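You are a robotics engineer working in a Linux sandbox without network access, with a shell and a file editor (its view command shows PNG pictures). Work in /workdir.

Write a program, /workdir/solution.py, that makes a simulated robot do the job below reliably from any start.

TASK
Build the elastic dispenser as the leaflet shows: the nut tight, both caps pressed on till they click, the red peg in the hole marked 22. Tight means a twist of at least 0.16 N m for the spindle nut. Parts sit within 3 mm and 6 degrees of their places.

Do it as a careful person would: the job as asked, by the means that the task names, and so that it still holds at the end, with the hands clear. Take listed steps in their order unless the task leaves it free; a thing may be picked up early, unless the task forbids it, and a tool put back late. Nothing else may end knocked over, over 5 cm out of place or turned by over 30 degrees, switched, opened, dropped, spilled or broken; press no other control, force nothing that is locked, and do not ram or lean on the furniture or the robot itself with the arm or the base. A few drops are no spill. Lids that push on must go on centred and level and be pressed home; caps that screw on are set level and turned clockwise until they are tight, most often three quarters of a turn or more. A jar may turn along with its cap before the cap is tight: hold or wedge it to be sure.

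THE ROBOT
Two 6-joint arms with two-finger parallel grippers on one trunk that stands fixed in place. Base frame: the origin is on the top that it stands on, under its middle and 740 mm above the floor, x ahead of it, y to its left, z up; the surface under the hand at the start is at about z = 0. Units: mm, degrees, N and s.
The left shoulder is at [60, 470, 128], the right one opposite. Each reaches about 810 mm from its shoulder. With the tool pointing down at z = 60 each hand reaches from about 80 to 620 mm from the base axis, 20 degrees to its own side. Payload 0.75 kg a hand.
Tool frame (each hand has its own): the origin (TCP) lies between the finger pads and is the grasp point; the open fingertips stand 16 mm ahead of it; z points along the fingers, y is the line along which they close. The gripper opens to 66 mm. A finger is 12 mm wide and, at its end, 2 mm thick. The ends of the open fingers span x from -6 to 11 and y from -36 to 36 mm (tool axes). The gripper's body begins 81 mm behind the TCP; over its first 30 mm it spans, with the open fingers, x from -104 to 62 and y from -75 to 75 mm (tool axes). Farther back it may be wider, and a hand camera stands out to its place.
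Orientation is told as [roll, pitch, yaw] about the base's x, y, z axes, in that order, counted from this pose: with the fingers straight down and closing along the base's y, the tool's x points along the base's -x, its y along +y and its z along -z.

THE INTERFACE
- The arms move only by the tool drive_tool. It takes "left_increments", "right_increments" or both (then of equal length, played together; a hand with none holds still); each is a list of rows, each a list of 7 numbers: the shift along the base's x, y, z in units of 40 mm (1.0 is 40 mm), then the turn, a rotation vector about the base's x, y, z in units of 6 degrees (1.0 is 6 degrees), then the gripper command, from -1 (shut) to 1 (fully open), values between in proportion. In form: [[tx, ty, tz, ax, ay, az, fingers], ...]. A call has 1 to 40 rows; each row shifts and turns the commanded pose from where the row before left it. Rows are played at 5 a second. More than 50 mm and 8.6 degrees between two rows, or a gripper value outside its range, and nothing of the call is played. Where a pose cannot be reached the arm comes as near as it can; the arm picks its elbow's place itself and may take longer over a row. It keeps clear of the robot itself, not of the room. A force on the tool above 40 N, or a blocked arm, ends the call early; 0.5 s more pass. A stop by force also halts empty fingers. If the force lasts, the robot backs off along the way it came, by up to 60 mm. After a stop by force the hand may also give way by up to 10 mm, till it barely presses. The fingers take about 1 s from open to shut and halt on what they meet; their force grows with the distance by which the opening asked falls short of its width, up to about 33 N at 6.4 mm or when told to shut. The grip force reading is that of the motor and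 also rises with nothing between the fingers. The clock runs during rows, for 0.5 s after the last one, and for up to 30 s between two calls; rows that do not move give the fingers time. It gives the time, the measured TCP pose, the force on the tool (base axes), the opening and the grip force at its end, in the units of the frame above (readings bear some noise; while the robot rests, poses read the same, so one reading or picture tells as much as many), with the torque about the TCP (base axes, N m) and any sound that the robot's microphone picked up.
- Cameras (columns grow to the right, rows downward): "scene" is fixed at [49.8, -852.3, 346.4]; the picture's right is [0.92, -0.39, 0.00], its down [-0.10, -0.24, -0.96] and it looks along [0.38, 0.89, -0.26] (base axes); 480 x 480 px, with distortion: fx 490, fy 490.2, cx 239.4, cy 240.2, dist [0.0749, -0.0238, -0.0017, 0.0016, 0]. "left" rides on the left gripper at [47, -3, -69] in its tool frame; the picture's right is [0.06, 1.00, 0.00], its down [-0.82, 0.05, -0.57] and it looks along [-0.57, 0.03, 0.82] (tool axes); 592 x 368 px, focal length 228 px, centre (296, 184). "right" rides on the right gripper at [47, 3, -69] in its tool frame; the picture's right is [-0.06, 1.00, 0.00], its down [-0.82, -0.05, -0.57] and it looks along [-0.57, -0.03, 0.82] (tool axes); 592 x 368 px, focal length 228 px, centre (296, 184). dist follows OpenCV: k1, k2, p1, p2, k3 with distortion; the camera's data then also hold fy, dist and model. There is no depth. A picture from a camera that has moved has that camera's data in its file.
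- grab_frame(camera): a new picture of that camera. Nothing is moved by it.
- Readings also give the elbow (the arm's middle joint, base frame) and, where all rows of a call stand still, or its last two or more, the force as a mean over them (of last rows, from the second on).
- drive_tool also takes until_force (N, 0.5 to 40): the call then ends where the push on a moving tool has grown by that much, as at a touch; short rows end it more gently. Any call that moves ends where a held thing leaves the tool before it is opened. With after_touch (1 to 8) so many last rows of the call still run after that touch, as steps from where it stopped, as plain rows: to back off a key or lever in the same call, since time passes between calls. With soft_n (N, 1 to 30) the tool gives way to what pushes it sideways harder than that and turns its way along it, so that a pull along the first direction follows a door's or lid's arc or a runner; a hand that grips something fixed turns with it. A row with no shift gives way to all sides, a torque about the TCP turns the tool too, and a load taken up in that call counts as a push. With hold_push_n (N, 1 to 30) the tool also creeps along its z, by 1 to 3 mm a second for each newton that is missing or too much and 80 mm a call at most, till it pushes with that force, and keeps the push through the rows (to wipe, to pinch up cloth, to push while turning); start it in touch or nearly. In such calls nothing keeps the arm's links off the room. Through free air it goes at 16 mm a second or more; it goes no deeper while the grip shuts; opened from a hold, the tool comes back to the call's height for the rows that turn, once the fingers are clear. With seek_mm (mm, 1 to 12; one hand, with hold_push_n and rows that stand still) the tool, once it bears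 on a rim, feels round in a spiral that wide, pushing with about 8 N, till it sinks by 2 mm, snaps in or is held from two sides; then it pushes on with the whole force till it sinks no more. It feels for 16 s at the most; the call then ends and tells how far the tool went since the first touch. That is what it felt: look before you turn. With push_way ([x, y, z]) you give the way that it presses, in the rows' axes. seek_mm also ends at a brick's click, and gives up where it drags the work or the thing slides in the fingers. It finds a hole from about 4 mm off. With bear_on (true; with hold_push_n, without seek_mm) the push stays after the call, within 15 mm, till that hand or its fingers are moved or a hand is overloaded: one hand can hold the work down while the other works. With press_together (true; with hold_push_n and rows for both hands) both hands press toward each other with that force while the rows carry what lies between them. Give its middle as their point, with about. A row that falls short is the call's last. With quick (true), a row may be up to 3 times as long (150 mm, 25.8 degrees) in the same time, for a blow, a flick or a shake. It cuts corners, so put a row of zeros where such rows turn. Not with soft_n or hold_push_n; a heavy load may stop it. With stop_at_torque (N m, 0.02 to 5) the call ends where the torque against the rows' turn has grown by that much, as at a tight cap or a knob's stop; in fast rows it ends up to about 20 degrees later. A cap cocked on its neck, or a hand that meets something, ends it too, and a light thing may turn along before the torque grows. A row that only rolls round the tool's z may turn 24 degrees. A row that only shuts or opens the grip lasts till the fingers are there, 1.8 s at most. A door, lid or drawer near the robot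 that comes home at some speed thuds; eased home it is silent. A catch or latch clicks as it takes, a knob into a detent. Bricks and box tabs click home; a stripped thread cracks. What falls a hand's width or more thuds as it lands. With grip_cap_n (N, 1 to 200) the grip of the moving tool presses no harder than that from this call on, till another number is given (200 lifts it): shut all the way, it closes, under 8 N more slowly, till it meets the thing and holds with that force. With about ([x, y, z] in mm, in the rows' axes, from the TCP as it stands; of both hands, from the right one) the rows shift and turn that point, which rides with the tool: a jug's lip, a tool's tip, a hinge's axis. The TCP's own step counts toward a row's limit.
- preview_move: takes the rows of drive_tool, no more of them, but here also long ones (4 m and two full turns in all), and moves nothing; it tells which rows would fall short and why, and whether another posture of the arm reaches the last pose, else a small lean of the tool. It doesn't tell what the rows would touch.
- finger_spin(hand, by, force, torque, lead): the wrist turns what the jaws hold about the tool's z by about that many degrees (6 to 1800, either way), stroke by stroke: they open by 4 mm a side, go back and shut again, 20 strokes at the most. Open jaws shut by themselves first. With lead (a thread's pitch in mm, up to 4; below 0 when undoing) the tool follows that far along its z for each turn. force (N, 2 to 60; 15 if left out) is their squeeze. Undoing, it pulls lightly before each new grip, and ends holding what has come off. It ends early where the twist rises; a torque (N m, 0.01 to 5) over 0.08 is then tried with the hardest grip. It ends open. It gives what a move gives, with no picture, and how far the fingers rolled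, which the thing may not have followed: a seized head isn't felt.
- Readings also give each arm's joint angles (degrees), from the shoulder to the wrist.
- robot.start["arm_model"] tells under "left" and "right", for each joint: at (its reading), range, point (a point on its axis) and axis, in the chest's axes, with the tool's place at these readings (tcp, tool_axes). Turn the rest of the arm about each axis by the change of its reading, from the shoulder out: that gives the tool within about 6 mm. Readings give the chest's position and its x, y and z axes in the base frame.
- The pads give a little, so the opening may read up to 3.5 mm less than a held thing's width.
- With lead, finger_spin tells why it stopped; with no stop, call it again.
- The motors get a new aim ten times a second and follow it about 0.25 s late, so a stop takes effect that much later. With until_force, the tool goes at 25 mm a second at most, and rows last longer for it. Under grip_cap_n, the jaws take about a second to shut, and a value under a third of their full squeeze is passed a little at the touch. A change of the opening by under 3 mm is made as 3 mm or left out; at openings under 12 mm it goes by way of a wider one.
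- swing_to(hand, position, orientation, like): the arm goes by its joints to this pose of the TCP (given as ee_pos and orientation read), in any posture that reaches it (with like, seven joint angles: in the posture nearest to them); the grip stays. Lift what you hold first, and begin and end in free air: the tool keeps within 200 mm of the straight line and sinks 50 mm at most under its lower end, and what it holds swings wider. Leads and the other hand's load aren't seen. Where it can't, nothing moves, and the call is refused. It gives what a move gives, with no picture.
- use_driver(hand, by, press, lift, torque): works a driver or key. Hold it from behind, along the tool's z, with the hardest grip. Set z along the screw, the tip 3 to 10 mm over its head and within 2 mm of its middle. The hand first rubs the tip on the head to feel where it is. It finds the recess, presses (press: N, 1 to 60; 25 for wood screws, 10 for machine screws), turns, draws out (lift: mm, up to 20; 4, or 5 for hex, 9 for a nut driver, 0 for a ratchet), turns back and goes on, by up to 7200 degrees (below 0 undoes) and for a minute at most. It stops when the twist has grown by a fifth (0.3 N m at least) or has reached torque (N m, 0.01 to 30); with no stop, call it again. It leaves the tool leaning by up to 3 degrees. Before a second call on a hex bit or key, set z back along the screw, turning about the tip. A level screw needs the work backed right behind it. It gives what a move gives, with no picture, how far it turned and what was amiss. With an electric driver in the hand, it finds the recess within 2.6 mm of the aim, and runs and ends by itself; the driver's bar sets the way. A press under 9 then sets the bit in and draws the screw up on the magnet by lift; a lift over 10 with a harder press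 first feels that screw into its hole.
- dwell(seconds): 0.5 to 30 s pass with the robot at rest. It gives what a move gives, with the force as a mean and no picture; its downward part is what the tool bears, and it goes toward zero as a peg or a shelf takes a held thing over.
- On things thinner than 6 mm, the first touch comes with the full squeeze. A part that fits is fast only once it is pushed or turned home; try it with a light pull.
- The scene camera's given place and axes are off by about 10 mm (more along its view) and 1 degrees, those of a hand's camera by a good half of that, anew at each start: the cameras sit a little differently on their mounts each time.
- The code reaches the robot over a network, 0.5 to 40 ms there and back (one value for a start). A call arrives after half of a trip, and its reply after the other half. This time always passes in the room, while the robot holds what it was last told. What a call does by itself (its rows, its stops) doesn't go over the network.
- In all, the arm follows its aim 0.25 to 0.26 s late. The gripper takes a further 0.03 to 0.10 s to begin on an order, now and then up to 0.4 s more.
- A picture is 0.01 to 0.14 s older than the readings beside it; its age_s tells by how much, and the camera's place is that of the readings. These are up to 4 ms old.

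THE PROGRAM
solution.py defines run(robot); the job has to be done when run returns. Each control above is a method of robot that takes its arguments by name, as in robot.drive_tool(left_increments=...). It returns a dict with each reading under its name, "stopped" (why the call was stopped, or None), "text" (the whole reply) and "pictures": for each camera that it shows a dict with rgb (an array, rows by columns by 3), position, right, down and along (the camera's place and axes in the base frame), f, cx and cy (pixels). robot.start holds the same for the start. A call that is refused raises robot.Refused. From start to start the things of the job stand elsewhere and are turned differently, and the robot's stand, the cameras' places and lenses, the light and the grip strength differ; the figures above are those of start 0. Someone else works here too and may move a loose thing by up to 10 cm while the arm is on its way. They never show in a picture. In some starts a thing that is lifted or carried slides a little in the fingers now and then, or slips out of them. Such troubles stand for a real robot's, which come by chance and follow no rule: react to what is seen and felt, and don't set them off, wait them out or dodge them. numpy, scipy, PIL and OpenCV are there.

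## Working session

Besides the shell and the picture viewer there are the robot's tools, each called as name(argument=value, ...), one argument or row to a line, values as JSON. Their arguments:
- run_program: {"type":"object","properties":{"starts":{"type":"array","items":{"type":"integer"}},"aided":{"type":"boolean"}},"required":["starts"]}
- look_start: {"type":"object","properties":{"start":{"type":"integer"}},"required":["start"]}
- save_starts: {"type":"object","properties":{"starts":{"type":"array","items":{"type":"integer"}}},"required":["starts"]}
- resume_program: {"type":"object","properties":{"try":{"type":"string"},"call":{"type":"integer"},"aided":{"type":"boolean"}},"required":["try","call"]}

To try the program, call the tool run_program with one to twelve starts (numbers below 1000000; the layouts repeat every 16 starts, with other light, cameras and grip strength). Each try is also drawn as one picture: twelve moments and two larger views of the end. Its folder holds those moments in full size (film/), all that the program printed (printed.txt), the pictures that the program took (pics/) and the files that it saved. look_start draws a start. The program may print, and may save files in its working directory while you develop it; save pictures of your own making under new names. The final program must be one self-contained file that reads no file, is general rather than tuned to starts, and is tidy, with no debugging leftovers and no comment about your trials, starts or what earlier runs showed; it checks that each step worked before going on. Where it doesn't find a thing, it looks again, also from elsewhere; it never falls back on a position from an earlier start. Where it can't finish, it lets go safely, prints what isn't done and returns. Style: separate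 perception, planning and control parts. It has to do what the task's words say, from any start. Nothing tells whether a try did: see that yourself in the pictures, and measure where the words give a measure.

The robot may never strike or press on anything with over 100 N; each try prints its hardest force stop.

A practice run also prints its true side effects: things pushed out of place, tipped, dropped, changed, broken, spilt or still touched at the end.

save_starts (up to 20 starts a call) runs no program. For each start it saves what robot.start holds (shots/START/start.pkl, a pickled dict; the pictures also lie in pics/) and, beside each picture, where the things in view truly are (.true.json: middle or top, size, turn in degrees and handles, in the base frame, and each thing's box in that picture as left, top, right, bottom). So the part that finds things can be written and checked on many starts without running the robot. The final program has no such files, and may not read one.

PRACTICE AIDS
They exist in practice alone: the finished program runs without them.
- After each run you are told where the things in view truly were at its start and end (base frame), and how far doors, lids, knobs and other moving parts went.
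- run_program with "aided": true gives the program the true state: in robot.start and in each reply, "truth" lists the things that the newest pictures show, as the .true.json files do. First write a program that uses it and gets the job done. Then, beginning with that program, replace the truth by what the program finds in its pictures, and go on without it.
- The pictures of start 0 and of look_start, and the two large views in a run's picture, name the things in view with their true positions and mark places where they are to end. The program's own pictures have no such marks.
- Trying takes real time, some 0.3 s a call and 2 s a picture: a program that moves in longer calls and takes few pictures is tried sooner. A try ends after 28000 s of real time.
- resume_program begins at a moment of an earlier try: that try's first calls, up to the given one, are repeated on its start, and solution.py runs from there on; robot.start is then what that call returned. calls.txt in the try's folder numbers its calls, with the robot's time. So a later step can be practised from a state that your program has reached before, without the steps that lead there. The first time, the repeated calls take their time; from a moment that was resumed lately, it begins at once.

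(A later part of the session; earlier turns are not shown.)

```bash
cd /workdir; ls; ls src tmp runs; wc -l src/*.py; cat build.py
```

```text
build.py
pics
runs
shots
solution.py
src
start0
tmp
runs:
002_start0
003_start7
004_start0
005_start0
005_start6
006_start1
006_start7
007_start1
008_start0
008_start7
009_start0
010_start3
011_start3
012_start20
012_start3
013_start3
014_start17
014_start19
014_start21
014_start23
014_start34
014_start36
014_start38
014_start44

src:
00_head.py
10_geometry.py
15_kinematics.py
20_shapes.py
21_kit.py
22_hand.py
30_vision.py
32_calibration.py
50_planning.py
60_arm.py
70_job.py

tmp:
C.pkl
M.pkl
V.pkl
V2.pkl
__pycache__
arm0.py
arm1.py
arm2.py
ba0.py
ba1.py
ba2.py
ba3.py
c1.py
c2.py
c3.py
c4.py
c5.py
d1.py
d2.py
dev.py
fing0.py
fing1.py
fing2.py
fing3.py
m.png
m2.png
mont.py
o1
o2
p1.py
p2.py
p3.py
p4.py
sag.py
sag2.py
x_cal.py
x_data.py
x_log.py
x_noise.py
x_parts.py
   10 src/00_head.py
   83 src/10_geometry.py
   56 src/15_kinematics.py
  127 src/20_shapes.py
   18 src/21_kit.py
   40 src/22_hand.py
  155 src/30_vision.py
  141 src/32_calibration.py
   33 src/50_planning.py
  110 src/60_arm.py
   53 src/70_job.py
  826 total
import glob,sys
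parts=[open(f).read().rstrip('\n') for f in sorted(glob.glob('/workdir/src/*.py'))]
text='\n\n\n'.join(parts)+'\n'
text=text.replace('import Rotation\n\n\n#','import Rotation\n\n#')
for extra in sys.argv[1:]: text+='\n\n'+open(extra).read()
open('/workdir/solution.py','w').write(text)
```

```bash
cd /workdir; cat src/00_head.py src/10_geometry.py src/15_kinematics.py src/20_shapes.py src/21_kit.py src/22_hand.py
```

```text
"""Builds the elastic dispenser in the order of its leaflet."""

from collections import namedtuple

import cv2
import numpy as np
from scipy.ndimage import gaussian_filter1d
from scipy.optimize import least_squares
from scipy.spatial.transform import Rotation

# ----------------------------------------------------------------------------
# Geometry helpers (4 x 4 poses, mm and radians unless a name says degrees)
# ----------------------------------------------------------------------------

UP = np.array([0.0, 0.0, 1.0])


def unit(v):
    v = np.asarray(v, float)
    return v / np.maximum(np.linalg.norm(v, axis=-1, keepdims=True), 1e-12)


def turn(rotvec):
    return cv2.Rodrigues(np.asarray(rotvec, float))[0]


def turn_of(R):
    return Rotation.from_matrix(R).as_rotvec()


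def turn_z(degrees):
    return turn(UP * np.radians(degrees))


def turn_between(a, b):
    """The smallest rotation that takes direction a to direction b."""
    a, b = unit(a), unit(b)
    axis = np.cross(a, b)
    if np.linalg.norm(axis) < 1e-9:
        return np.eye(3) if a @ b > 0 else turn(np.pi * unit(np.cross(a, [0.6, 0.8, 0.1])))
    return turn(unit(axis) * np.arctan2(np.linalg.norm(axis), a @ b))


def pose(R=None, p=(0, 0, 0)):
    T = np.eye(4)
    if R is not None:
        T[:3, :3] = R
    T[:3, 3] = p
    return T


def inverse(T):
    return pose(T[:3, :3].T, -T[:3, :3].T @ T[:3, 3])


def apply(T, points):
    return np.asarray(points, float) @ T[:3, :3].T + T[:3, 3]


def shifted(T, offset):
    return pose(T[:3, :3], T[:3, 3] + offset)


def small(x):
    """The pose for a shift x[:3] and a rotation vector x[3:]."""
    return pose(turn(x[3:]), x[:3])


def offset_of(T):
    return np.r_[T[:3, 3], turn_of(T[:3, :3])]


def bearing(v):
    return np.degrees(np.arctan2(v[1], v[0]))


def heading(degrees):
    return np.array([np.cos(np.radians(degrees)), np.sin(np.radians(degrees)), 0.0])


def wrap(degrees):
    return (degrees + 180.0) % 360.0 - 180.0


def angle_between(a, b):
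    return np.degrees(np.arccos(np.clip(unit(a) @ unit(b), -1, 1)))


def gap(a, b):
    """The level distance between two points."""
    return float(np.hypot(a[0] - b[0], a[1] - b[1]))


# ----------------------------------------------------------------------------
# Kinematics of one arm (joint angles in degrees, shoulder to wrist)
# ----------------------------------------------------------------------------

SIDES = ("left", "right")
UPPER_ARM = np.array([60.0, 0.0, 300.0])
FOREARM = 300.0
WRIST_TO_TOOL = 199.7
TOOL_DOWN = np.diag([-1.0, 1.0, -1.0])
TOOL_IN_WRIST = np.array([[0.0, 0.0, 1.0], [0.0, 1.0, 0.0], [-1.0, 0.0, 0.0]])


def tool_turn(yaw, tilt=0.0):
    """The tool pointing down and leaning its fingers by tilt toward the bearing yaw."""
    return turn_z(yaw) @ turn([0, -np.radians(tilt), 0]) @ TOOL_DOWN


class Kinematics:
    def __init__(self, side):
        self.sign = 1.0 if side == "right" else -1.0
        self.shoulder = np.array([60.0, -470.0 * self.sign, 128.0])

    def forward(self, joints):
        swing, shoulder, elbow, roll, pitch, spin = np.radians(joints)
        upper = turn([0, 0, self.sign * swing]) @ turn([0, shoulder, 0])
        fore = upper @ turn([0, elbow - np.pi / 2, 0])
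        hand = fore @ turn([self.sign * roll, 0, 0]) @ turn([0, pitch, 0]) @ turn([self.sign * spin, 0, 0])
        point = self.shoulder + upper @ UPPER_ARM + FOREARM * fore[:, 0] + WRIST_TO_TOOL * hand[:, 0]
        return pose(hand @ TOOL_IN_WRIST, point)

    def wrist(self, tool):
        return tool[:3, 3] - WRIST_TO_TOOL * tool[:3, 2] - self.shoulder

    def stretch(self, tool):
        """The distance from the shoulder to the wrist."""
        return float(np.linalg.norm(self.wrist(tool)))

    def sag(self, joints):
        """How far the joints give under the arm's own weight."""
        return np.array([0.0, 0.1 + 0.0027 * np.hypot(*self.wrist(self.forward(joints))[:2]), 0.6, 0.0, 0.0, 0.0])

    def backward(self, tool):
        """The joint angles with the elbow up and the wrist bent down."""
        wrist, upper = self.wrist(tool), np.linalg.norm(UPPER_ARM)
        span = min(np.linalg.norm(wrist), upper + FOREARM - 0.5)
        crook = np.arctan2(UPPER_ARM[0], UPPER_ARM[2])
        bend = np.arccos((span ** 2 - upper ** 2 - FOREARM ** 2) / (2 * upper * FOREARM))
        lean = np.arctan2(np.hypot(*wrist[:2]), wrist[2])
        shoulder = lean - np.arctan2(FOREARM * np.sin(bend), upper + FOREARM * np.cos(bend)) - crook
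        swing, elbow = np.arctan2(wrist[1], wrist[0]), bend + crook
        fore = turn([0, 0, swing]) @ turn([0, shoulder + elbow - np.pi / 2, 0])
        M = fore.T @ tool[:3, :3] @ TOOL_IN_WRIST.T
        roll, pitch, spin = np.arctan2(M[1, 0], -M[2, 0]), np.arccos(np.clip(M[0, 0], -1, 1)), np.arctan2(M[0, 1], M[0, 2])
        return np.degrees([self.sign * swing, shoulder, elbow, self.sign * roll, pitch, self.sign * spin])


# ----------------------------------------------------------------------------
# Shapes: the kit's parts as cylinders, boxes and holes, each in its own frame
# ----------------------------------------------------------------------------

class Solid:
    """What cylinders and boxes share: a colour class and a test for rays."""

    def blocks(self, points, eye, margin):
        """Which of the sight lines from the points to the eye pass through the solid."""
        near, far = self.span(points, eye - points, margin)
        return (np.maximum(near, 0.0) < np.minimum(far, 1.0))

    @staticmethod
    def slab(start, step, low, high):
        step = np.where(np.abs(step) < 1e-9, 1e-9, step)
        a, b = (low - start) / step, (high - start) / step
        return np.minimum(a, b), np.maximum(a, b)


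def circle_edge(centre, radius):
    angles = np.linspace(0, 2 * np.pi, int(np.clip(4 * round(radius), 24, 120)), endpoint=False)
    out = np.c_[np.cos(angles), np.sin(angles), 0 * angles]
    return centre + radius * out, np.cross(UP, out), out


def line_edge(a, b, out, step):
    count = max(2, int(round(np.linalg.norm(b - a)) / step))
    share = (np.arange(count)[:, None] + 1.0) / (count + 1)
    return a + share * (b - a), np.tile(unit(b - a), (count, 1)), np.tile(out, (count, 1))


class Cylinder(Solid):
    def __init__(self, radius, low, high, colour, at=(0, 0), rims="tb", sides=True):
        self.radius, self.low, self.high, self.colour = radius, low, high, colour
        self.at, self.rims, self.sides = np.array([at[0], at[1], 0.0]), rims, sides

    def span(self, start, step, margin):
        near, far = self.slab(start[:, 2], step[:, 2], self.low - margin, self.high + margin)
        p, d = (start - self.at)[:, :2], step[:, :2]
        a, b = np.maximum((d * d).sum(1), 1e-9), (p * d).sum(1)
        square = b * b - a * ((p * p).sum(1) - (self.radius + margin) ** 2)
        root = np.sqrt(np.maximum(square, 0))
        return np.maximum(near, (-b - root) / a), np.minimum(far, (-b + root) / a)

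    def edges(self, eye):
        for rim, height in (("t", self.high), ("b", self.low)):
            if rim in self.rims:
                yield circle_edge(self.at + UP * height, self.radius)
        distance = gap(eye, self.at)
        if self.sides and self.high - self.low > 3.5 and distance > 1.5 * self.radius:
            for side in (-1, 1):
                out = heading(bearing(eye - self.at) + side * np.degrees(np.arccos(self.radius / distance)))
                foot = self.at + self.radius * out
                yield line_edge(foot + UP * self.low, foot + UP * self.high, out, 1.5)


class Box(Solid):
    def __init__(self, low, high, colour, step=3.0, foot=True):
        self.low, self.high = np.array(low, float), np.array(high, float)
        self.colour, self.step, self.foot = colour, step, foot

    def span(self, start, step, margin):
        near, far = self.slab(start, step, self.low - margin, self.high + margin)
        return near.max(1), far.min(1)

    def edges(self, eye):
        (x0, y0, z0), (x1, y1, z1) = self.low, self.high
        corners = np.array([[x0, y0, 0], [x1, y0, 0], [x1, y1, 0], [x0, y1, 0]])
        for k in range(4):
            a, b = corners[k], corners[(k + 1) % 4]
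            out = unit(np.cross(b - a, UP))
            for height in (z1, z0)[:1 + self.foot]:
                yield line_edge(a + UP * height, b + UP * height, out, self.step)


class Hole:
    """The mouth of a bore; it faces up, or down where facing is -1."""

    def __init__(self, radius, height, at=(0, 0), facing=1, dark=True):
        self.radius, self.centre = radius, np.array([at[0], at[1], height], float)
        self.facing, self.dark = facing, dark


class Shape:
    """Solids and holes; of the colours named as rounded only the outlines count."""

    def __init__(self, solids, holes=(), rounded=()):
        self.solids, self.holes, self.rounded = list(solids), list(holes), rounded
        self.colours = sorted({solid.colour for solid in self.solids})

    def blocks(self, points, eye, margin, colour=None):
        hit = np.zeros(len(points), bool)
        for solid in self.solids:
            if colour in (None, solid.colour):
                hit |= solid.blocks(points, eye, margin)
        return hit

    def edges(self, eye):
        """Edge samples for an eye: points, tangents, outward ways, cues and which are in sight.

        The cue says what the picture has to show there: the solid's colour ending (an
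        outline), a dark hole, or any step at all (a crease).
        """
        rows = []
        for solid in self.solids:
            for points, tangents, out in solid.edges(eye):
                rows.append((points, tangents, out, np.full(len(points), solid.colour, object)))
        for hole in self.holes:
            if (eye[2] - hole.centre[2]) * hole.facing > 0:
                cue = "dark" if hole.dark else "crease"
                points, tangents, out = circle_edge(hole.centre, hole.radius)
                rows.append((points, tangents, out, np.full(len(points), cue, object)))
        points, tangents, out, cues = (np.concatenate(column) for column in zip(*rows))
        sight = unit(eye - points)
        seen = ~self.blocks(points + 0.3 * sight, eye, -0.02)
        across = unit(np.cross(tangents, sight))
        across *= np.sign((across * out).sum(1) + 1e-9)[:, None]
        for colour in self.colours:
            own = np.flatnonzero(cues == colour)
            beside = points[own] + 0.7 * across[own] - 400 * sight[own]
            inside = own[self.blocks(beside, eye, 0.0, colour)]
            cues[inside] = "crease"
            if colour in self.rounded:
                seen[inside] = False
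        return points, tangents, across, cues, seen


# The base's frame lies under its middle; u runs along the rule from 0 to 26, v away from it.
PLATE_TOP = 14.0
RULE_TOP = 28.0
SPINDLE = np.array([-90.0, 19.0, 0.0])
SPINDLE_TOP = 74.0
PINS = np.array([[45.0, 13.0, 0.0], [75.0, 35.0, 0.0], [105.0, 13.0, 0.0]])
PIN_TOP = 55.0
RULE_HOLES = {mark: np.array([10.0 * mark - 135.0, -52.0, 0.0]) for mark in (18, 20, 22, 24, 26)}

BASE = Shape(
    [Box((-154.6, -74.5, 0), (154.6, 74.5, 13.2), "green", foot=False),
     Box((-145.05, -70.1, PLATE_TOP), (145.05, -43.9, RULE_TOP), "warm"),
     Cylinder(4.9, PLATE_TOP, 62, "dark", SPINDLE, rims="b"),
     Cylinder(3.7, 62, SPINDLE_TOP, "dark", SPINDLE, rims="", sides=False)]
    + [Cylinder(2.84, PLATE_TOP, PIN_TOP - 2, "dark", pin, rims="b") for pin in PINS],
    [Hole(4.12, RULE_TOP, at) for at in RULE_HOLES.values()], rounded=("green",))


# The hand, in the tool's frame; a finger's y counts outward from its pad.
FULL_OPEN = 66.0
TIP = 15.6
FINGER_EDGES = (((7.13, -0.07, 15.64), (-1.43, -0.12, 15.59), (0, -1, 1), 8),
                ((-1.43, -0.12, 15.59), (-18.08, 4.5, -30), (-1, -1, 0), 40),
                ((8.41, 1.86, 15.64), (15.54, 17.33, -20), (1, 1, 0), 30))
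FINGER_HULLS = (np.array([(7.2, -0.1, 15.7), (-1.5, -0.1, 15.7), (8.5, 1.9, 15.7), (-1.5, 1.9, 15.7),
                          (15.6, 17.4, -20), (-18.1, 4.5, -30), (17.5, 6.5, -36), (18, 24, -36),
                          (-28, 7, -58), (-28, 30, -58)]),
                np.array([(19, 6.5, -36), (19, 90, -36), (20, 6.5, -59), (22, 90, -59), (-28, 7, -58)]))


def both_fingers(points, opening):
    return [(np.asarray(points, float) + [0, opening / 2, 0]) * [1, side, 1] for side in (1, -1)]


def camera_mount(side):
    """Where a hand's camera is meant to sit."""
    sign = 1.0 if side == "left" else -1.0
    along = unit([-0.574, 0.0345 * sign, 0.818])
    down = unit(np.cross(along, [0.06 * sign, 0.998, 0.0]))
    return pose(np.c_[np.cross(down, along), down, along], [47.0, -3.0 * sign, -68.5])


class FingerOutline:
    """The edges of the fingers that their own camera sees, as a shape to be fitted."""

    def __init__(self, opening):
        rows = []
        for start, end, out, count in FINGER_EDGES:
            for (a, b), side in zip(both_fingers([start, end], opening), (1, -1)):
                points = a + np.linspace(0.1, 0.9, count)[:, None] * (b - a)
                rows.append((points, np.tile(unit(b - a), (count, 1)), np.tile(unit(out) * [1, side, 1], (count, 1))))
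        self.rows = [np.concatenate(column) for column in zip(*rows)]

    def edges(self, eye):
        count = len(self.rows[0])
        return (*self.rows, np.full(count, "dark", object), np.ones(count, bool))
```

```bash
cd /workdir; cat src/30_vision.py src/32_calibration.py
```

```text
# ----------------------------------------------------------------------------
# Perception: colours, edges and the fit of a shape to pictures
# ----------------------------------------------------------------------------

GAMMA = 2.2
# What sets a colour off from its surroundings, as weights of the logarithms of red, green and blue.
TINTS = {"warm": (1, 0, -1), "blue": (-1, 0, 1), "green": (-1, 1, 0), "red": (1, -1, 0),
         "dark": (-1 / 3, -1 / 3, -1 / 3), "white": (1 / 3, 1 / 3, 1 / 3)}


def ramp(value, low, high):
    return np.clip((value - low) / (high - low), 0.0, 1.0)


def log_colour(rgb):
    return np.log(rgb + 12.0)


class View:
    """One picture with the pose of its camera (x right, y down, z ahead)."""

    def __init__(self, picture, camera):
        self.picture = picture
        self.rgb = np.asarray(picture["rgb"], np.float32)
        self.light = (self.rgb / 255) ** GAMMA
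        self.focal = float(picture["f"])
        self.centre = np.array([picture["cx"], picture["cy"]], float) - 0.5
        self.camera = camera
        self.free = np.zeros(self.rgb.shape[:2], np.uint8)
        self.free[4:-4, 4:-4] = 1

    def pixels_of(self, local):
        return local[..., :2] / np.maximum(local[..., 2:], 1.0) * self.focal + self.centre

    def project(self, points):
        return self.pixels_of(apply(inverse(self.camera), points))

    def on_level(self, pixels, height):
        """Where the pixels' rays meet a level plane."""
        rays = (np.asarray(pixels) - self.centre) / self.focal @ self.camera[:3, :2].T + self.camera[:3, 2]
        return self.camera[:3, 3] + rays * (height - self.camera[2, 3]) / np.minimum(rays[..., 2:], -1e-3)

    def tint(self, colour):
        return log_colour(cv2.GaussianBlur(self.rgb, (0, 0), 0.8)) @ np.float32(TINTS[colour])

    def blobs(self, colour, smallest, largest, step=0.08):
        """Pixel lists of the patches that a tint sets off at any of many levels."""
        tint = self.tint(colour)
        shown = tint[self.free > 0]
        for level in np.arange(np.percentile(shown, 25), shown.max(), step):
            _, labels, stats, _ = cv2.connectedComponentsWithStats(((tint > level) & (self.free > 0)).astype(np.uint8))
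            for label in 1 + np.flatnonzero((stats[1:, 4] > smallest) & (stats[1:, 4] < largest)):
                left, top, width, height, _ = stats[label]
                yield np.argwhere(labels[top:top + height, left:left + width] == label)[:, ::-1] + (left, top)

    def shows(self, pixels):
        height, width = self.free.shape
        u, v = np.clip(np.round(np.atleast_2d(pixels)), 0, [width - 1, height - 1]).astype(int).T
        return self.free[v, u] > 0

    @staticmethod
    def sample(image, pixels):
        pixels = np.asarray(pixels, np.float32)
        return cv2.remap(image, pixels[..., 0], pixels[..., 1], cv2.INTER_LINEAR,
                         borderMode=cv2.BORDER_REPLICATE)

    def find_edges(self, pixels, normals, cues, reach):
        """Searches along the normals; gives each edge's distance (px) and a trust from 0 to 1."""
        steps = np.arange(-np.ceil(reach) - 3, np.ceil(reach) + 3.01, 0.5)
        line = pixels[:, None] + steps[None, :, None] * normals[:, None]
        aside = 0.8 * normals[:, None, ::-1] * [1, -1]
        light = sum(self.sample(self.light, line + k * aside) for k in (-1, 0, 1)) / 3
        light = gaussian_filter1d(light, 1.0, axis=1, mode="nearest")
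        slope = np.linalg.norm(np.gradient(light, 0.5, axis=1), axis=2)
        profile = 255 * light ** (1 / GAMMA)
        contrast = np.linalg.norm(np.gradient(profile, 0.5, axis=1), axis=2) / (profile.mean(2) + 40)
        change = np.roll(log_colour(profile), 3, axis=1) - np.roll(log_colour(profile), -3, axis=1)
        gate = np.full(slope.shape, 0.6)
        for cue in set(cues) & set(TINTS):
            gate[cues == cue] = np.maximum(ramp(change[cues == cue] @ TINTS[cue], 0.03, 0.25), 0.3 * (reach < 3))
        trust = gate * ramp(contrast, 0.02, 0.12)
        trust *= (slope >= np.roll(slope, 1, axis=1)) & (slope > np.roll(slope, -1, axis=1))
        trust *= np.abs(steps) <= reach + 0.25
        merit = trust * np.sqrt(contrast) * np.exp(-0.8 * (steps / reach) ** 2)
        rows, best = np.arange(len(pixels)), np.clip(merit.argmax(1), 1, len(steps) - 2)
        before, peak, after = (slope[rows, best + k] for k in (-1, 0, 1))
        fine = 0.25 * (before - after) / np.minimum(before - 2 * peak + after, -1e-6)
        return steps[best] + np.clip(fine, -0.25, 0.25), trust[rows, best]

    def edge_matches(self, shape, place, others, reach):
        """The shape's edge samples in sight, with where the picture has them."""
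        to_camera = inverse(self.camera) @ place
        points, tangents, across, cues, seen = shape.edges(inverse(to_camera)[:3, 3])
        local = apply(to_camera, points)
        pixels = self.pixels_of(local)
        seen &= (local[:, 2] > 15) & self.shows(pixels)
        for other, other_place in others:
            to_other = inverse(other_place)
            seen &= ~other.blocks(apply(to_other @ place, points) + 3.0 * unit(
                apply(to_other, self.camera[:3, 3]) - apply(to_other @ place, points)),
                apply(to_other, self.camera[:3, 3]), 1.0)
        index = np.flatnonzero(seen)
        if len(index) == 0:
            return None
        pixels, local = pixels[index], local[index]
        along = unit(self.pixels_of(local + 0.1 * tangents[index] @ to_camera[:3, :3].T) - pixels)
        outward = self.pixels_of(local + 0.1 * across[index] @ to_camera[:3, :3].T) - pixels
        normals = along[:, ::-1] * [1, -1]
        normals *= np.sign((normals * outward).sum(1))[:, None]
        distance, trust = self.find_edges(pixels, normals, cues[index], reach)
        return Matches(index, points[index], pixels + distance[:, None] * normals, normals, trust, cues[index])


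Matches = namedtuple("Matches", "index points pixels normals trust cues")
Fit = namedtuple("Fit", "place support count spread weight")


def fit_shape(shape, views, guess, doubt, reaches=(6, 3, 2, 1.5), others=(), pivot=None, start=None):
    """Moves a shape from its guessed place until its edges lie on those of the pictures.

    doubt gives the guess's standard deviations (3 in mm, 3 in degrees) in the frame pivot.
    The result tells the share of the edges that were found, their number, the remaining
    deviations (mm and radians) and the weight matrix of what the pictures alone say.
    """
    pivot = guess if pivot is None else pivot
    in_pivot = inverse(pivot) @ guess
    prior = np.diag(1 / np.r_[doubt[:3], np.radians(doubt[3:])] ** 2)
    moved = np.eye(4) if start is None else inverse(pivot) @ start @ inverse(in_pivot)
    found, total, weight = 0.0, 0, np.zeros((6, 6))
    for reach in reaches:
        matched = [(view, view.edge_matches(shape, pivot @ moved @ in_pivot, others, reach)) for view in views]
        for scale in (0.6, 0.4, 0.3, 0.3):
            weight, pull, found, total = np.zeros((6, 6)), np.zeros(6), 0.0, 0
            for view, match in matched:
                if match is None:
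                    continue
                to_camera = inverse(view.camera) @ pivot
                points = apply(moved @ in_pivot, match.points)
                local = apply(to_camera, points)
                error = ((view.pixels_of(local) - match.pixels) * match.normals).sum(1)
                depth = np.maximum(local[:, 2:], 1.0)
                slope = np.c_[match.normals, -(match.normals * local[:, :2]).sum(1) / depth[:, 0]]
                slope = (slope * view.focal / depth) @ to_camera[:3, :3]
                jacobian = np.c_[slope, np.cross(points - moved[:3, 3], slope)]
                share = match.trust / (1 + (error / (scale * reach)) ** 2) / max(1.0, reach / 2) ** 2
                weight += (jacobian.T * share) @ jacobian
                pull += jacobian.T @ (share * error)
                found += ((match.trust > 0.15) & (np.abs(error) < 1.0)).sum()
                total += len(error)
            step = -np.linalg.solve(weight + prior, pull + prior @ offset_of(moved))
            moved = pose(turn(step[3:]) @ moved[:3, :3], moved[:3, 3] + step[:3])
    spread = np.sqrt(np.diag(np.linalg.inv(weight + prior)))
    return Fit(pivot @ moved @ in_pivot, found / max(total, 1), int(found), spread, weight)


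# ----------------------------------------------------------------------------
# Perception: the base, and where hands and cameras truly are
# ----------------------------------------------------------------------------

BOARD_TOP = 12.0
DEGREES = np.array([1, 1, 1, *np.radians([1, 1, 1])])


def base_guesses(view):
    """Rough places of the base, from patches like its yellow rule with the green plate beside them."""
    green, guesses = view.tint("green"), []
    for pixels in view.blobs("warm", 600, 20000):
        centre, size, angle = cv2.minAreaRect(view.on_level(pixels, BOARD_TOP + RULE_TOP - 2)[:, :2].astype(np.float32))
        if not (130 < max(size) < 350 and 16 < min(size) < 55):
            continue
        turns = [pose(turn_z(angle + 90 * (size[1] > size[0]) + half), [*centre, BOARD_TOP]) for half in (0, 180)]
        beside = [(u, v, PLATE_TOP) for u in (-40, 0, 40) for v in (35, 50)]
        place = max(turns, key=lambda place: np.median(view.sample(green, view.project(apply(place, beside))[None])))
        missing = max(0.0, 145 - max(size) / 2)
        for along in ((0.0,) if missing < 20 else (-missing, missing)):
            guess = place @ pose(p=(along, 57, 0))
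            if all(np.abs(guess - known)[:2, 3].max() > 12 or guess[:3, 0] @ known[:3, 0] < 0 for known in guesses):
                guesses.append(guess)
    return guesses


def find_base(view, expected=None):
    """The best fit of the base in one view, free in all six directions, or None."""
    guesses = [guess for guess in [expected] + base_guesses(view)[:8] if guess is not None]
    fits = [fit_shape(BASE, [view], guess, (20, 20, 20, 5, 5, 5), reaches=(20, 12, 8, 5, 3, 2, 1.5, 1.5))
            for guess in guesses]
    fits = [fit for fit in fits if fit.support > 0.6 and fit.count > 150 and abs(fit.place[2, 3] - BOARD_TOP) < 60
            and angle_between(fit.place[:3, 2], UP) < 16]
    return max(fits, key=lambda fit: fit.support * fit.count, default=None)


def whitener(weight, floor):
    """Scales the errors of a fit by what the picture tells, but trusts it no better than floor."""
    covariance = 2.0 * np.linalg.inv(weight + 1e-6 * np.eye(6)) + np.diag((floor * DEGREES) ** 2)
    return np.linalg.cholesky(np.linalg.inv(covariance)).T


class Calibration:
    """Each arm's joint offsets and camera mount, and the base's place, from pictures of base and fingers."""

    DOUBT = np.array([2.0, 0.5, 0.5, 3.0, 3.0, 3.0, 4.0, 4.0, 9.0, 0.6, 0.6, 0.6])

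    def __init__(self):
        self.chains = {side: Kinematics(side) for side in SIDES}
        self.errors = {side: np.zeros(12) for side in SIDES}
        self.base = None
        self.base_sightings, self.finger_sightings = [], []

    def tool(self, side, joints):
        return self.chains[side].forward(joints + self.errors[side][:6])

    def joints(self, side, tool):
        """The readings at which the tool truly has this pose."""
        return self.chains[side].backward(tool) - self.errors[side][:6]

    def mount(self, side):
        return camera_mount(side) @ small(self.errors[side][6:] * DEGREES)

    def learn(self, views):
        """Learns from views of the base by one empty, open hand; tells whether they were enough."""
        if not self.learn_fingers(views):
            return False
        left = [view for view in views if not self.learn_base(view)]
        left = [view for view in left if not self.learn_base(view)]
        misfits = [np.linalg.norm(misfit) for misfit in self.misfits()[0]]
        return len(views) - len(left) >= 4 and np.percentile(misfits, 75) < 9

    def learn_fingers(self, views):
        """Fits the fingers' outline; in the median of the pictures only they stay sharp."""
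        side = views[0].side
        median = View(dict(views[0].picture, rgb=np.median([view.rgb for view in views], 0)), camera_mount(side))
        fits = [fit_shape(FingerOutline(views[0].opening), [median], np.eye(4), (5, 5, 8, 0.7, 0.7, 0.7),
                          reaches=(20, 12, 8, 5, 3, 2, 1.5), start=pose(p=median.camera[:3, :3] @ (across, 0, along)))
                for across in (-5, 0, 5) for along in (-12, 0, 12)]
        fit = max(fits, key=lambda fit: fit.support)
        if fit.support < 0.85:
            return False
        scale = whitener(fit.weight, np.array([0.1, 0.1, 0.1, 0.15, 0.15, 0.15]))
        self.finger_sightings.append((side, inverse(median.camera) @ fit.place, scale))
        self.solve()
        return True

    def learn_base(self, view):
        """Fits the base in a view; tells whether it was found."""
        view.locate(self)
        fit = find_base(view, self.base)
        if fit is None:
            return False
        if self.base is None:
            self.base = pose(turn_z(bearing(fit.place[:3, 0])), [*fit.place[:2, 3], BOARD_TOP])
        scale = whitener(fit.weight, np.array([0.3, 0.3, 0.3, 0.1, 0.1, 0.1]))
        self.base_sightings.append((view.side, view.joints, inverse(view.camera) @ fit.place, scale))
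        self.solve()
        return True

    def misfits(self):
        base = [scale @ offset_of(inverse(self.tool(side, joints) @ self.mount(side) @ seen) @ self.base)
                for side, joints, seen, scale in self.base_sightings]
        return base, [scale @ offset_of(inverse(self.mount(side) @ seen)) for side, seen, scale in self.finger_sightings]

    def solve(self):
        def residuals(x):
            self.errors = {side: x[12 * k:12 * k + 12] for k, side in enumerate(SIDES)}
            if self.base is not None:
                self.base = pose(turn_z(x[26]), [x[24], x[25], BOARD_TOP])
            base, fingers = self.misfits()
            tamed = [misfit / (1 + misfit @ misfit / 100) ** 0.25 for misfit in base + fingers]
            return np.concatenate(tamed + [x[:24] / np.tile(self.DOUBT, 2), 1e-3 * (x[24:] - place)])

        place = np.zeros(3) if self.base is None else np.r_[self.base[:2, 3], bearing(self.base[:3, 0])]
        start = np.concatenate([self.errors[side] for side in SIDES] + [place])
        residuals(least_squares(residuals, start, method="lm", xtol=1e-5, ftol=1e-4).x)


class HandView(View):
    """A picture of a hand camera, with the fingers masked out."""

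    def __init__(self, picture, side, joints, opening, calibration):
        super().__init__(picture, None)
        self.side, self.joints, self.opening = side, joints, opening
        self.locate(calibration)

    def locate(self, calibration):
        """Places the camera as the calibration now has it."""
        mount = calibration.mount(self.side)
        self.tool = calibration.tool(self.side, self.joints)
        self.camera = self.tool @ mount
        hidden = np.ones(self.free.shape, np.uint8)
        hidden[1:-1, 1:-1] = 0
        for hull in FINGER_HULLS:
            for finger in both_fingers(hull, self.opening):
                outline = self.pixels_of(apply(inverse(mount), finger))
                cv2.fillConvexPoly(hidden, cv2.convexHull(np.round(outline).astype(np.int32)), 1)
        self.free = 1 - cv2.dilate(hidden, np.ones((7, 7)))
```

```bash
cd /workdir; cat src/50_planning.py src/60_arm.py src/70_job.py; cat tmp/dev.py tmp/p1.py tmp/x_log.py tmp/x_data.py
```

```text
# ----------------------------------------------------------------------------
# Planning
# ----------------------------------------------------------------------------

LONGEST_STRETCH = 585.0
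JOINT_LIMITS = np.array([(-120, 150), (-40, 64), (15, 160), (-100, 100), (22, 119), (-162, 162)], float)


def reachable(chain, tool, stretch=LONGEST_STRETCH):
    joints = chain.backward(tool)
    return chain.stretch(tool) <= stretch and bool(np.all((joints > JOINT_LIMITS[:, 0]) & (joints < JOINT_LIMITS[:, 1])))


def lean(toward, degrees):
    """The rotation that swings a hanging tool's fingers toward a bearing."""
    return turn(heading(toward - 90) * np.radians(degrees))


def viewpoint(chain, point, distance, spin, outward=0.0, sideways=0.0):
    """A tool pose whose camera has the point in the free part of its picture, or None.

    spin turns the hand from the arm's own bearing; it leans in or out as far as it has to.
    """
    way = bearing(point - chain.shoulder)
    in_tool = np.array([47.0, 0.0, -68.5]) + distance * unit([-0.2, 0.0, 1.0])
    for degrees in sorted(np.arange(-30, 56, 5), key=lambda degrees: abs(degrees - outward)):
        R = lean(way + 90, sideways) @ lean(way, degrees) @ tool_turn(way + spin)
        tool = pose(R, point - R @ in_tool)
        if reachable(chain, tool, LONGEST_STRETCH - 15):
            return tool
    return None


# ----------------------------------------------------------------------------
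# Control: one arm
# ----------------------------------------------------------------------------

class Trouble(Exception):
    """A step did not go as it should."""


class Arm:
    """Moves a tool to true poses, closing the loop on the readings."""

    FRICTION = np.array([0.22, 0.55, 0.5, 0.1, 0.11, 0.28])
    LEAST_MOVE = np.array([0.08, 0.08, 0.08, 0.04, 0.04, 0.08])
    GAIN = 0.8
    ROWS_PER_CALL = 40

    def __init__(self, robot, side, calibration, readings):
        self.robot, self.side, self.calibration, self.readings = robot, side, calibration, readings
        self.chain = calibration.chains[side]
        self.lead = np.zeros(6)
        self.fingers = 1.0

    def reading(self, name):
        return np.asarray(self.readings[f"{self.side}_{name}"], float)

    @property
    def joints(self):
        R = Rotation.from_euler("xyz", self.reading("orientation"), degrees=True).as_matrix()
        return self.chain.backward(pose(R @ TOOL_DOWN, self.reading("ee_pos")))

    @property
    def tool(self):
        return self.calibration.tool(self.side, self.joints)

    @property
    def opening(self):
        return float(self.reading("width"))

    def call(self, control, **arguments):
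        try:
            reply = getattr(self.robot, control)(**arguments)
        except self.robot.Refused as refusal:
            raise Trouble(f"{control} was refused: {refusal}") from refusal
        self.readings.update(reply)
        return reply

    def play(self, steps, **options):
        """Plays steps of the commanded pose (mm and radians); gives the last reply."""
        rows = [[*map(float, np.r_[step[:3] / 40, np.degrees(step[3:]) / 6]), self.fingers] for step in steps]
        for first in range(0, len(rows), self.ROWS_PER_CALL):
            reply = self.call("drive_tool", **{f"{self.side}_increments": rows[first:first + self.ROWS_PER_CALL]},
                              **options)
            if reply["stopped"]:
                break
        return reply

    def follow(self, path, **options):
        """Runs through joint readings, one a row, leading each joint by its friction."""
        start = before = self.joints
        lead, aims = self.lead, [start + self.lead]
        for joints in path:
            moves = np.abs(joints - before) > self.LEAST_MOVE
            lead = np.where(moves, np.sign(joints - before) * self.FRICTION, lead)
            before = np.where(moves, joints, before)
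            aims.append(joints + lead)
        poses = [self.chain.forward(aim - self.chain.sag(aim)) for aim in aims]
        reply = self.play([np.r_[b[:3, 3] - a[:3, 3], turn_of(b[:3, :3] @ a[:3, :3].T)]
                           for a, b in zip(poses, poses[1:])], **options)
        moved = self.joints - start
        stuck = np.clip(aims[-1] - self.joints, -self.FRICTION, self.FRICTION)
        sliding = np.where(np.abs(moved) > 1.5, lead, np.sign(moved) * self.FRICTION)
        self.lead = np.where(np.abs(moved) > 2 * self.LEAST_MOVE, sliding, stuck)
        if reply["stopped"]:
            raise Trouble(f"the {self.side} arm was stopped: {reply['stopped']}")

    def line(self, start, end, pace):
        """Poses along a straight way, eased in and out, of about pace mm a row at the fastest."""
        first, last = self.chain.backward(start), self.chain.backward(end)
        turned = max(np.degrees(np.linalg.norm(turn_of(end[:3, :3] @ start[:3, :3].T))),
                     np.abs(last - first)[[0, 3, 5]].sum())
        count = int(np.ceil(1.3 * max(np.linalg.norm(end[:3, 3] - start[:3, 3]) / pace, turned / 6.5, 0.1)))
        shares = np.arange(1, count + 1) / count
        shares -= 0.3 * np.sin(2 * np.pi * shares) / (2 * np.pi)
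        return [pose(self.chain.forward(first + share * (last - first))[:3, :3],
                     start[:3, 3] + share * (end[:3, 3] - start[:3, 3])) for share in shares]

    def move(self, *stations, pace=38.0, **options):
        path = [self.tool]
        for station in stations:
            path += self.line(path[-1], station, pace)
        self.follow([self.calibration.joints(self.side, tool) for tool in path[1:]], **options)

    def nudge(self, point, aim, drop=0.0):
        """Lowers the tool by drop while the wrist alone swings a point of it over the aim."""
        joints = self.calibration.joints(self.side, shifted(self.tool, -drop * UP)) if drop else self.joints
        where = apply(self.calibration.tool(self.side, joints), point)
        levers = np.array([apply(self.calibration.tool(self.side, joints + np.eye(6)[k]), point) - where for k in (3, 4)])
        joints[3:5] += np.linalg.solve(levers[:, :2].T, self.GAIN * (aim - where)[:2])
        self.follow([(self.joints + joints) / 2, joints])

    def grip(self, opening, **options):
        """Asks for an opening in mm and waits for the fingers."""
        self.fingers = float(np.clip(2 * opening / FULL_OPEN - 1, -1, 1))
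        return self.play([np.zeros(6)] * 3, **options)

    def look(self):
        picture = self.robot.grab_frame(camera=self.side)["pictures"][self.side]
        return HandView(picture, self.side, self.joints, self.opening, self.calibration)


# ----------------------------------------------------------------------------
# Control: the job
# ----------------------------------------------------------------------------

WORK_MIDDLE = np.array([325.0, 0.0, 25.0])
# Distance, spin, outward and sideways lean, and the aim's shift toward the arm.
CALIBRATION_LOOKS = ((260, -130, 20, -10, 30), (200, -60, 15, 20, 70), (300, 0, 35, 0, 0),
                     (240, 120, 25, 10, 40), (220, 45, 10, -20, 60))


class Job:
    def __init__(self, robot):
        self.calibration = Calibration()
        readings = dict(robot.start)
        self.arms = {side: Arm(robot, side, self.calibration, readings) for side in SIDES}

    def park(self, arm):
        sign = arm.chain.sign
        arm.move(pose(tool_turn(30 * sign), (190, -390 * sign, 260)))

    def first_sight_of_base(self, arm):
        for shift, distance in ((0, 350), (-110, 350), (110, 350)):
            tool = viewpoint(arm.chain, WORK_MIDDLE + (0, shift, 0), distance, -58 * arm.chain.sign, 10)
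            if tool is not None:
                arm.move(tool)
                view = arm.look()
                fit = find_base(view, self.calibration.base)
                if fit is not None:
                    return view, fit.place
        raise Trouble("the base was not found")

    def calibrate(self, arm):
        sign = arm.chain.sign
        view, guess = self.first_sight_of_base(arm)
        views, middle = [view], np.r_[guess[:2, 3], BOARD_TOP + 15]
        for distance, spin, outward, sideways, nearer in CALIBRATION_LOOKS:
            aim = middle + nearer * heading(bearing(arm.chain.shoulder - middle))
            tool = viewpoint(arm.chain, aim, distance, sign * spin, outward, sign * sideways)
            if tool is not None:
                arm.move(tool)
                views.append(arm.look())
        return self.calibration.learn(views)

    def survey(self, arm):
        """Pictures of this arm's half of the table."""
        views, sign = [], arm.chain.sign
        for x, aside in ((490, 130), (480, 350), (340, 390), (200, 360), (190, 130), (335, 190)):
            aim = np.array([x, self.calibration.base[1, 3] - sign * aside, 20.0])
            tool = viewpoint(arm.chain, aim, 290, -bearing(aim - arm.chain.shoulder))
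            if tool is not None:
                arm.move(tool)
                views.append(arm.look())
        return views
import glob,pickle,sys,json,os,time
sys.path.insert(0,'/workdir/tmp')
from mont import mont
for _f in sorted(glob.glob('/workdir/src/*.py')): exec(compile(open(_f).read(),_f,'exec'))
np.set_printoptions(precision=2,suppress=True,linewidth=170)
def camT(p): 
    U,_,V=np.linalg.svd(np.c_[p['right'],p['down'],p['along']]); return pose(U@V,p['position'])
def draw(view,items,scale=2,crop=None,gam=0.7):
    im=(255*(view.rgb[:,:,::-1]/255.)**gam).astype(np.uint8); im=im.copy(); im[view.free==0]//=2
    x0,y0=0,0
    if crop: x0,y0,w,h=[int(v) for v in crop]; x0=int(np.clip(x0,0,592-w)); y0=int(np.clip(y0,0,368-h)); im=im[y0:y0+h,x0:x0+w]
    im=cv2.resize(im,None,fx=scale,fy=scale,interpolation=cv2.INTER_CUBIC)
    for k,(sh,T) in enumerate(items):
        m=view.edge_matches(sh,T,[o for j,o in enumerate(items) if j!=k],1.5)
        if m is None: continue
        px=view.project(apply(T,m.points)); ok=(m.trust>0.15)&(np.linalg.norm(px-m.pixels,axis=1)<1)
        for q,o in zip(px,ok): cv2.circle(im,tuple(np.round(((q-[x0,y0]+.5)*scale-.5)*16).astype(int)),14,(255,0,255) if o else (0,0,255),-1,cv2.LINE_AA,4)
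    return im
def recal(run):
    LOG,err,base,tr=pickle.load(open(f'/workdir/runs/{run}/log.pkl','rb'))
    cal=Calibration(); ok=[]
    for s in ('right','left'):
        ok.append(cal.learn([HandView(p,side,q,w,cal) for tag,side,q,w,p,t in LOG if tag=='cal' and side==s]))
    return cal,ok,LOG,tr
exec(open('/workdir/tmp/dev.py').read())
def load(run):
    LOG,err,base,tr=pickle.load(open(f'/workdir/runs/{run}/log.pkl','rb'))
    cal=Calibration(); cal.errors=err; cal.base=base
    b=[t for t in tr if t['name']=='dispenser base'][0]; G=base@inverse(pose(turn_z(b['yaw']),[*b['centre'][:2],12]))
    return cal,[(tag,HandView(p,side,q,w,cal)) for tag,side,q,w,p,t in LOG],tr,G
if __name__=='__main__':
    cal,V,tr,G=load('009_start0'); ims=[]; seen={}
    for tag,v in V:
        if tag=='cal': continue
        seen[tag]=seen.get(tag,0)+1
        if seen[tag]!=2 and not(tag in('pin cap','spindle nut','bridge plate') and seen[tag]==3): continue
        t=min([t for t in tr if t['name']==tag],key=lambda t:gap(t['centre'],cal.chains[v.side].shoulder)); c=v.project(apply(G,t['centre']))
        h=int(t['size'][0]*.85+12) if t['size'][0]<80 else 75; im=cv2.getRectSubPix((255*(v.rgb[:,:,::-1]/255)**.7).astype(np.uint8),(2*h,2*h),tuple(map(float,c)))
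        ims.append(cv2.resize(im,(330,330),interpolation=cv2.INTER_CUBIC))
    mont(ims,4,'tmp/m.png')
import pickle,time
np.set_printoptions(precision=2,suppress=True,linewidth=170)
LOG=[]; TAG=['cal']; TRUTH={}
def _look(self):
    g=self.robot.grab_frame(camera=self.side); p=g['pictures'][self.side]
    LOG.append((TAG[0],self.side,self.joints,self.opening,{k:p[k] for k in('rgb','f','cx','cy')},g.get('truth')))
    return HandView(p,self.side,self.joints,self.opening,self.calibration)
Arm.look=_look
def truth_of(n):
    import json,glob
    T=[]
    for f in glob.glob(f'/workdir/shots/{n%16}/pics/*.true.json'):
        for t in json.load(open(f))['things']:
            if not any(t['name']==u['name'] and t['centre']==u['centre'] for u in T): T.append(t)
    return T
def start_no():
    import os; return int(os.getcwd().split('start')[-1].split('_')[0])
NAMES=('brake washer','reel turntable','elastic roll','length peg','reel cover','spindle nut','pin cap','bridge plate','guide roller')
def run(robot):
    job=Job(robot); cal=job.calibration; A=job.arms; ok=[]
    job.park(A['left'])
    for s in('right','left'):
        TAG[0]='cal'; ok.append(job.calibrate(A[s])); TAG[0]='survey'; job.survey(A[s]); job.park(A[s])
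    tr=[]
    for l in LOG:
        for t in l[5] or []:
            if not any(t['name']==u['name'] and gap(t['centre'],u['centre'])<3 for u in tr): tr.append(t)
    b=[t for t in tr if t['name']=='dispenser base'][0]; G=cal.base@inverse(pose(turn_z(b['yaw']),[*b['centre'][:2],12]))
    for side in SIDES:
        a=A[side]
        for t in tr:
            if t['name'] not in NAMES or (t['centre'][1]>0)!=(side=='left'): continue
            p=apply(G,t['centre']); TAG[0]=t['name']; big=t['size'][0]>80
            for spin,sw,d in((0,25,210 if big else 180),(0,0,160 if big else 135)):
                T=viewpoint(a.chain,p,d,spin,0,sw*a.chain.sign*(1 if p[0]<450 else -1))
                if T is None: continue
                u=a.tool; a.move(shifted(u,UP*max(0,130-u[2,3])),shifted(T,UP*max(0,130-T[2,3])),T); a.look()
        a.move(shifted(a.tool,UP*60)); job.park(a)
    print(ok,len(LOG),np.array([np.linalg.norm(m) for m in sum(cal.misfits(),[])]).round().astype(int))
    pickle.dump((LOG,cal.errors,cal.base,tr),open('log.pkl','wb'))
```

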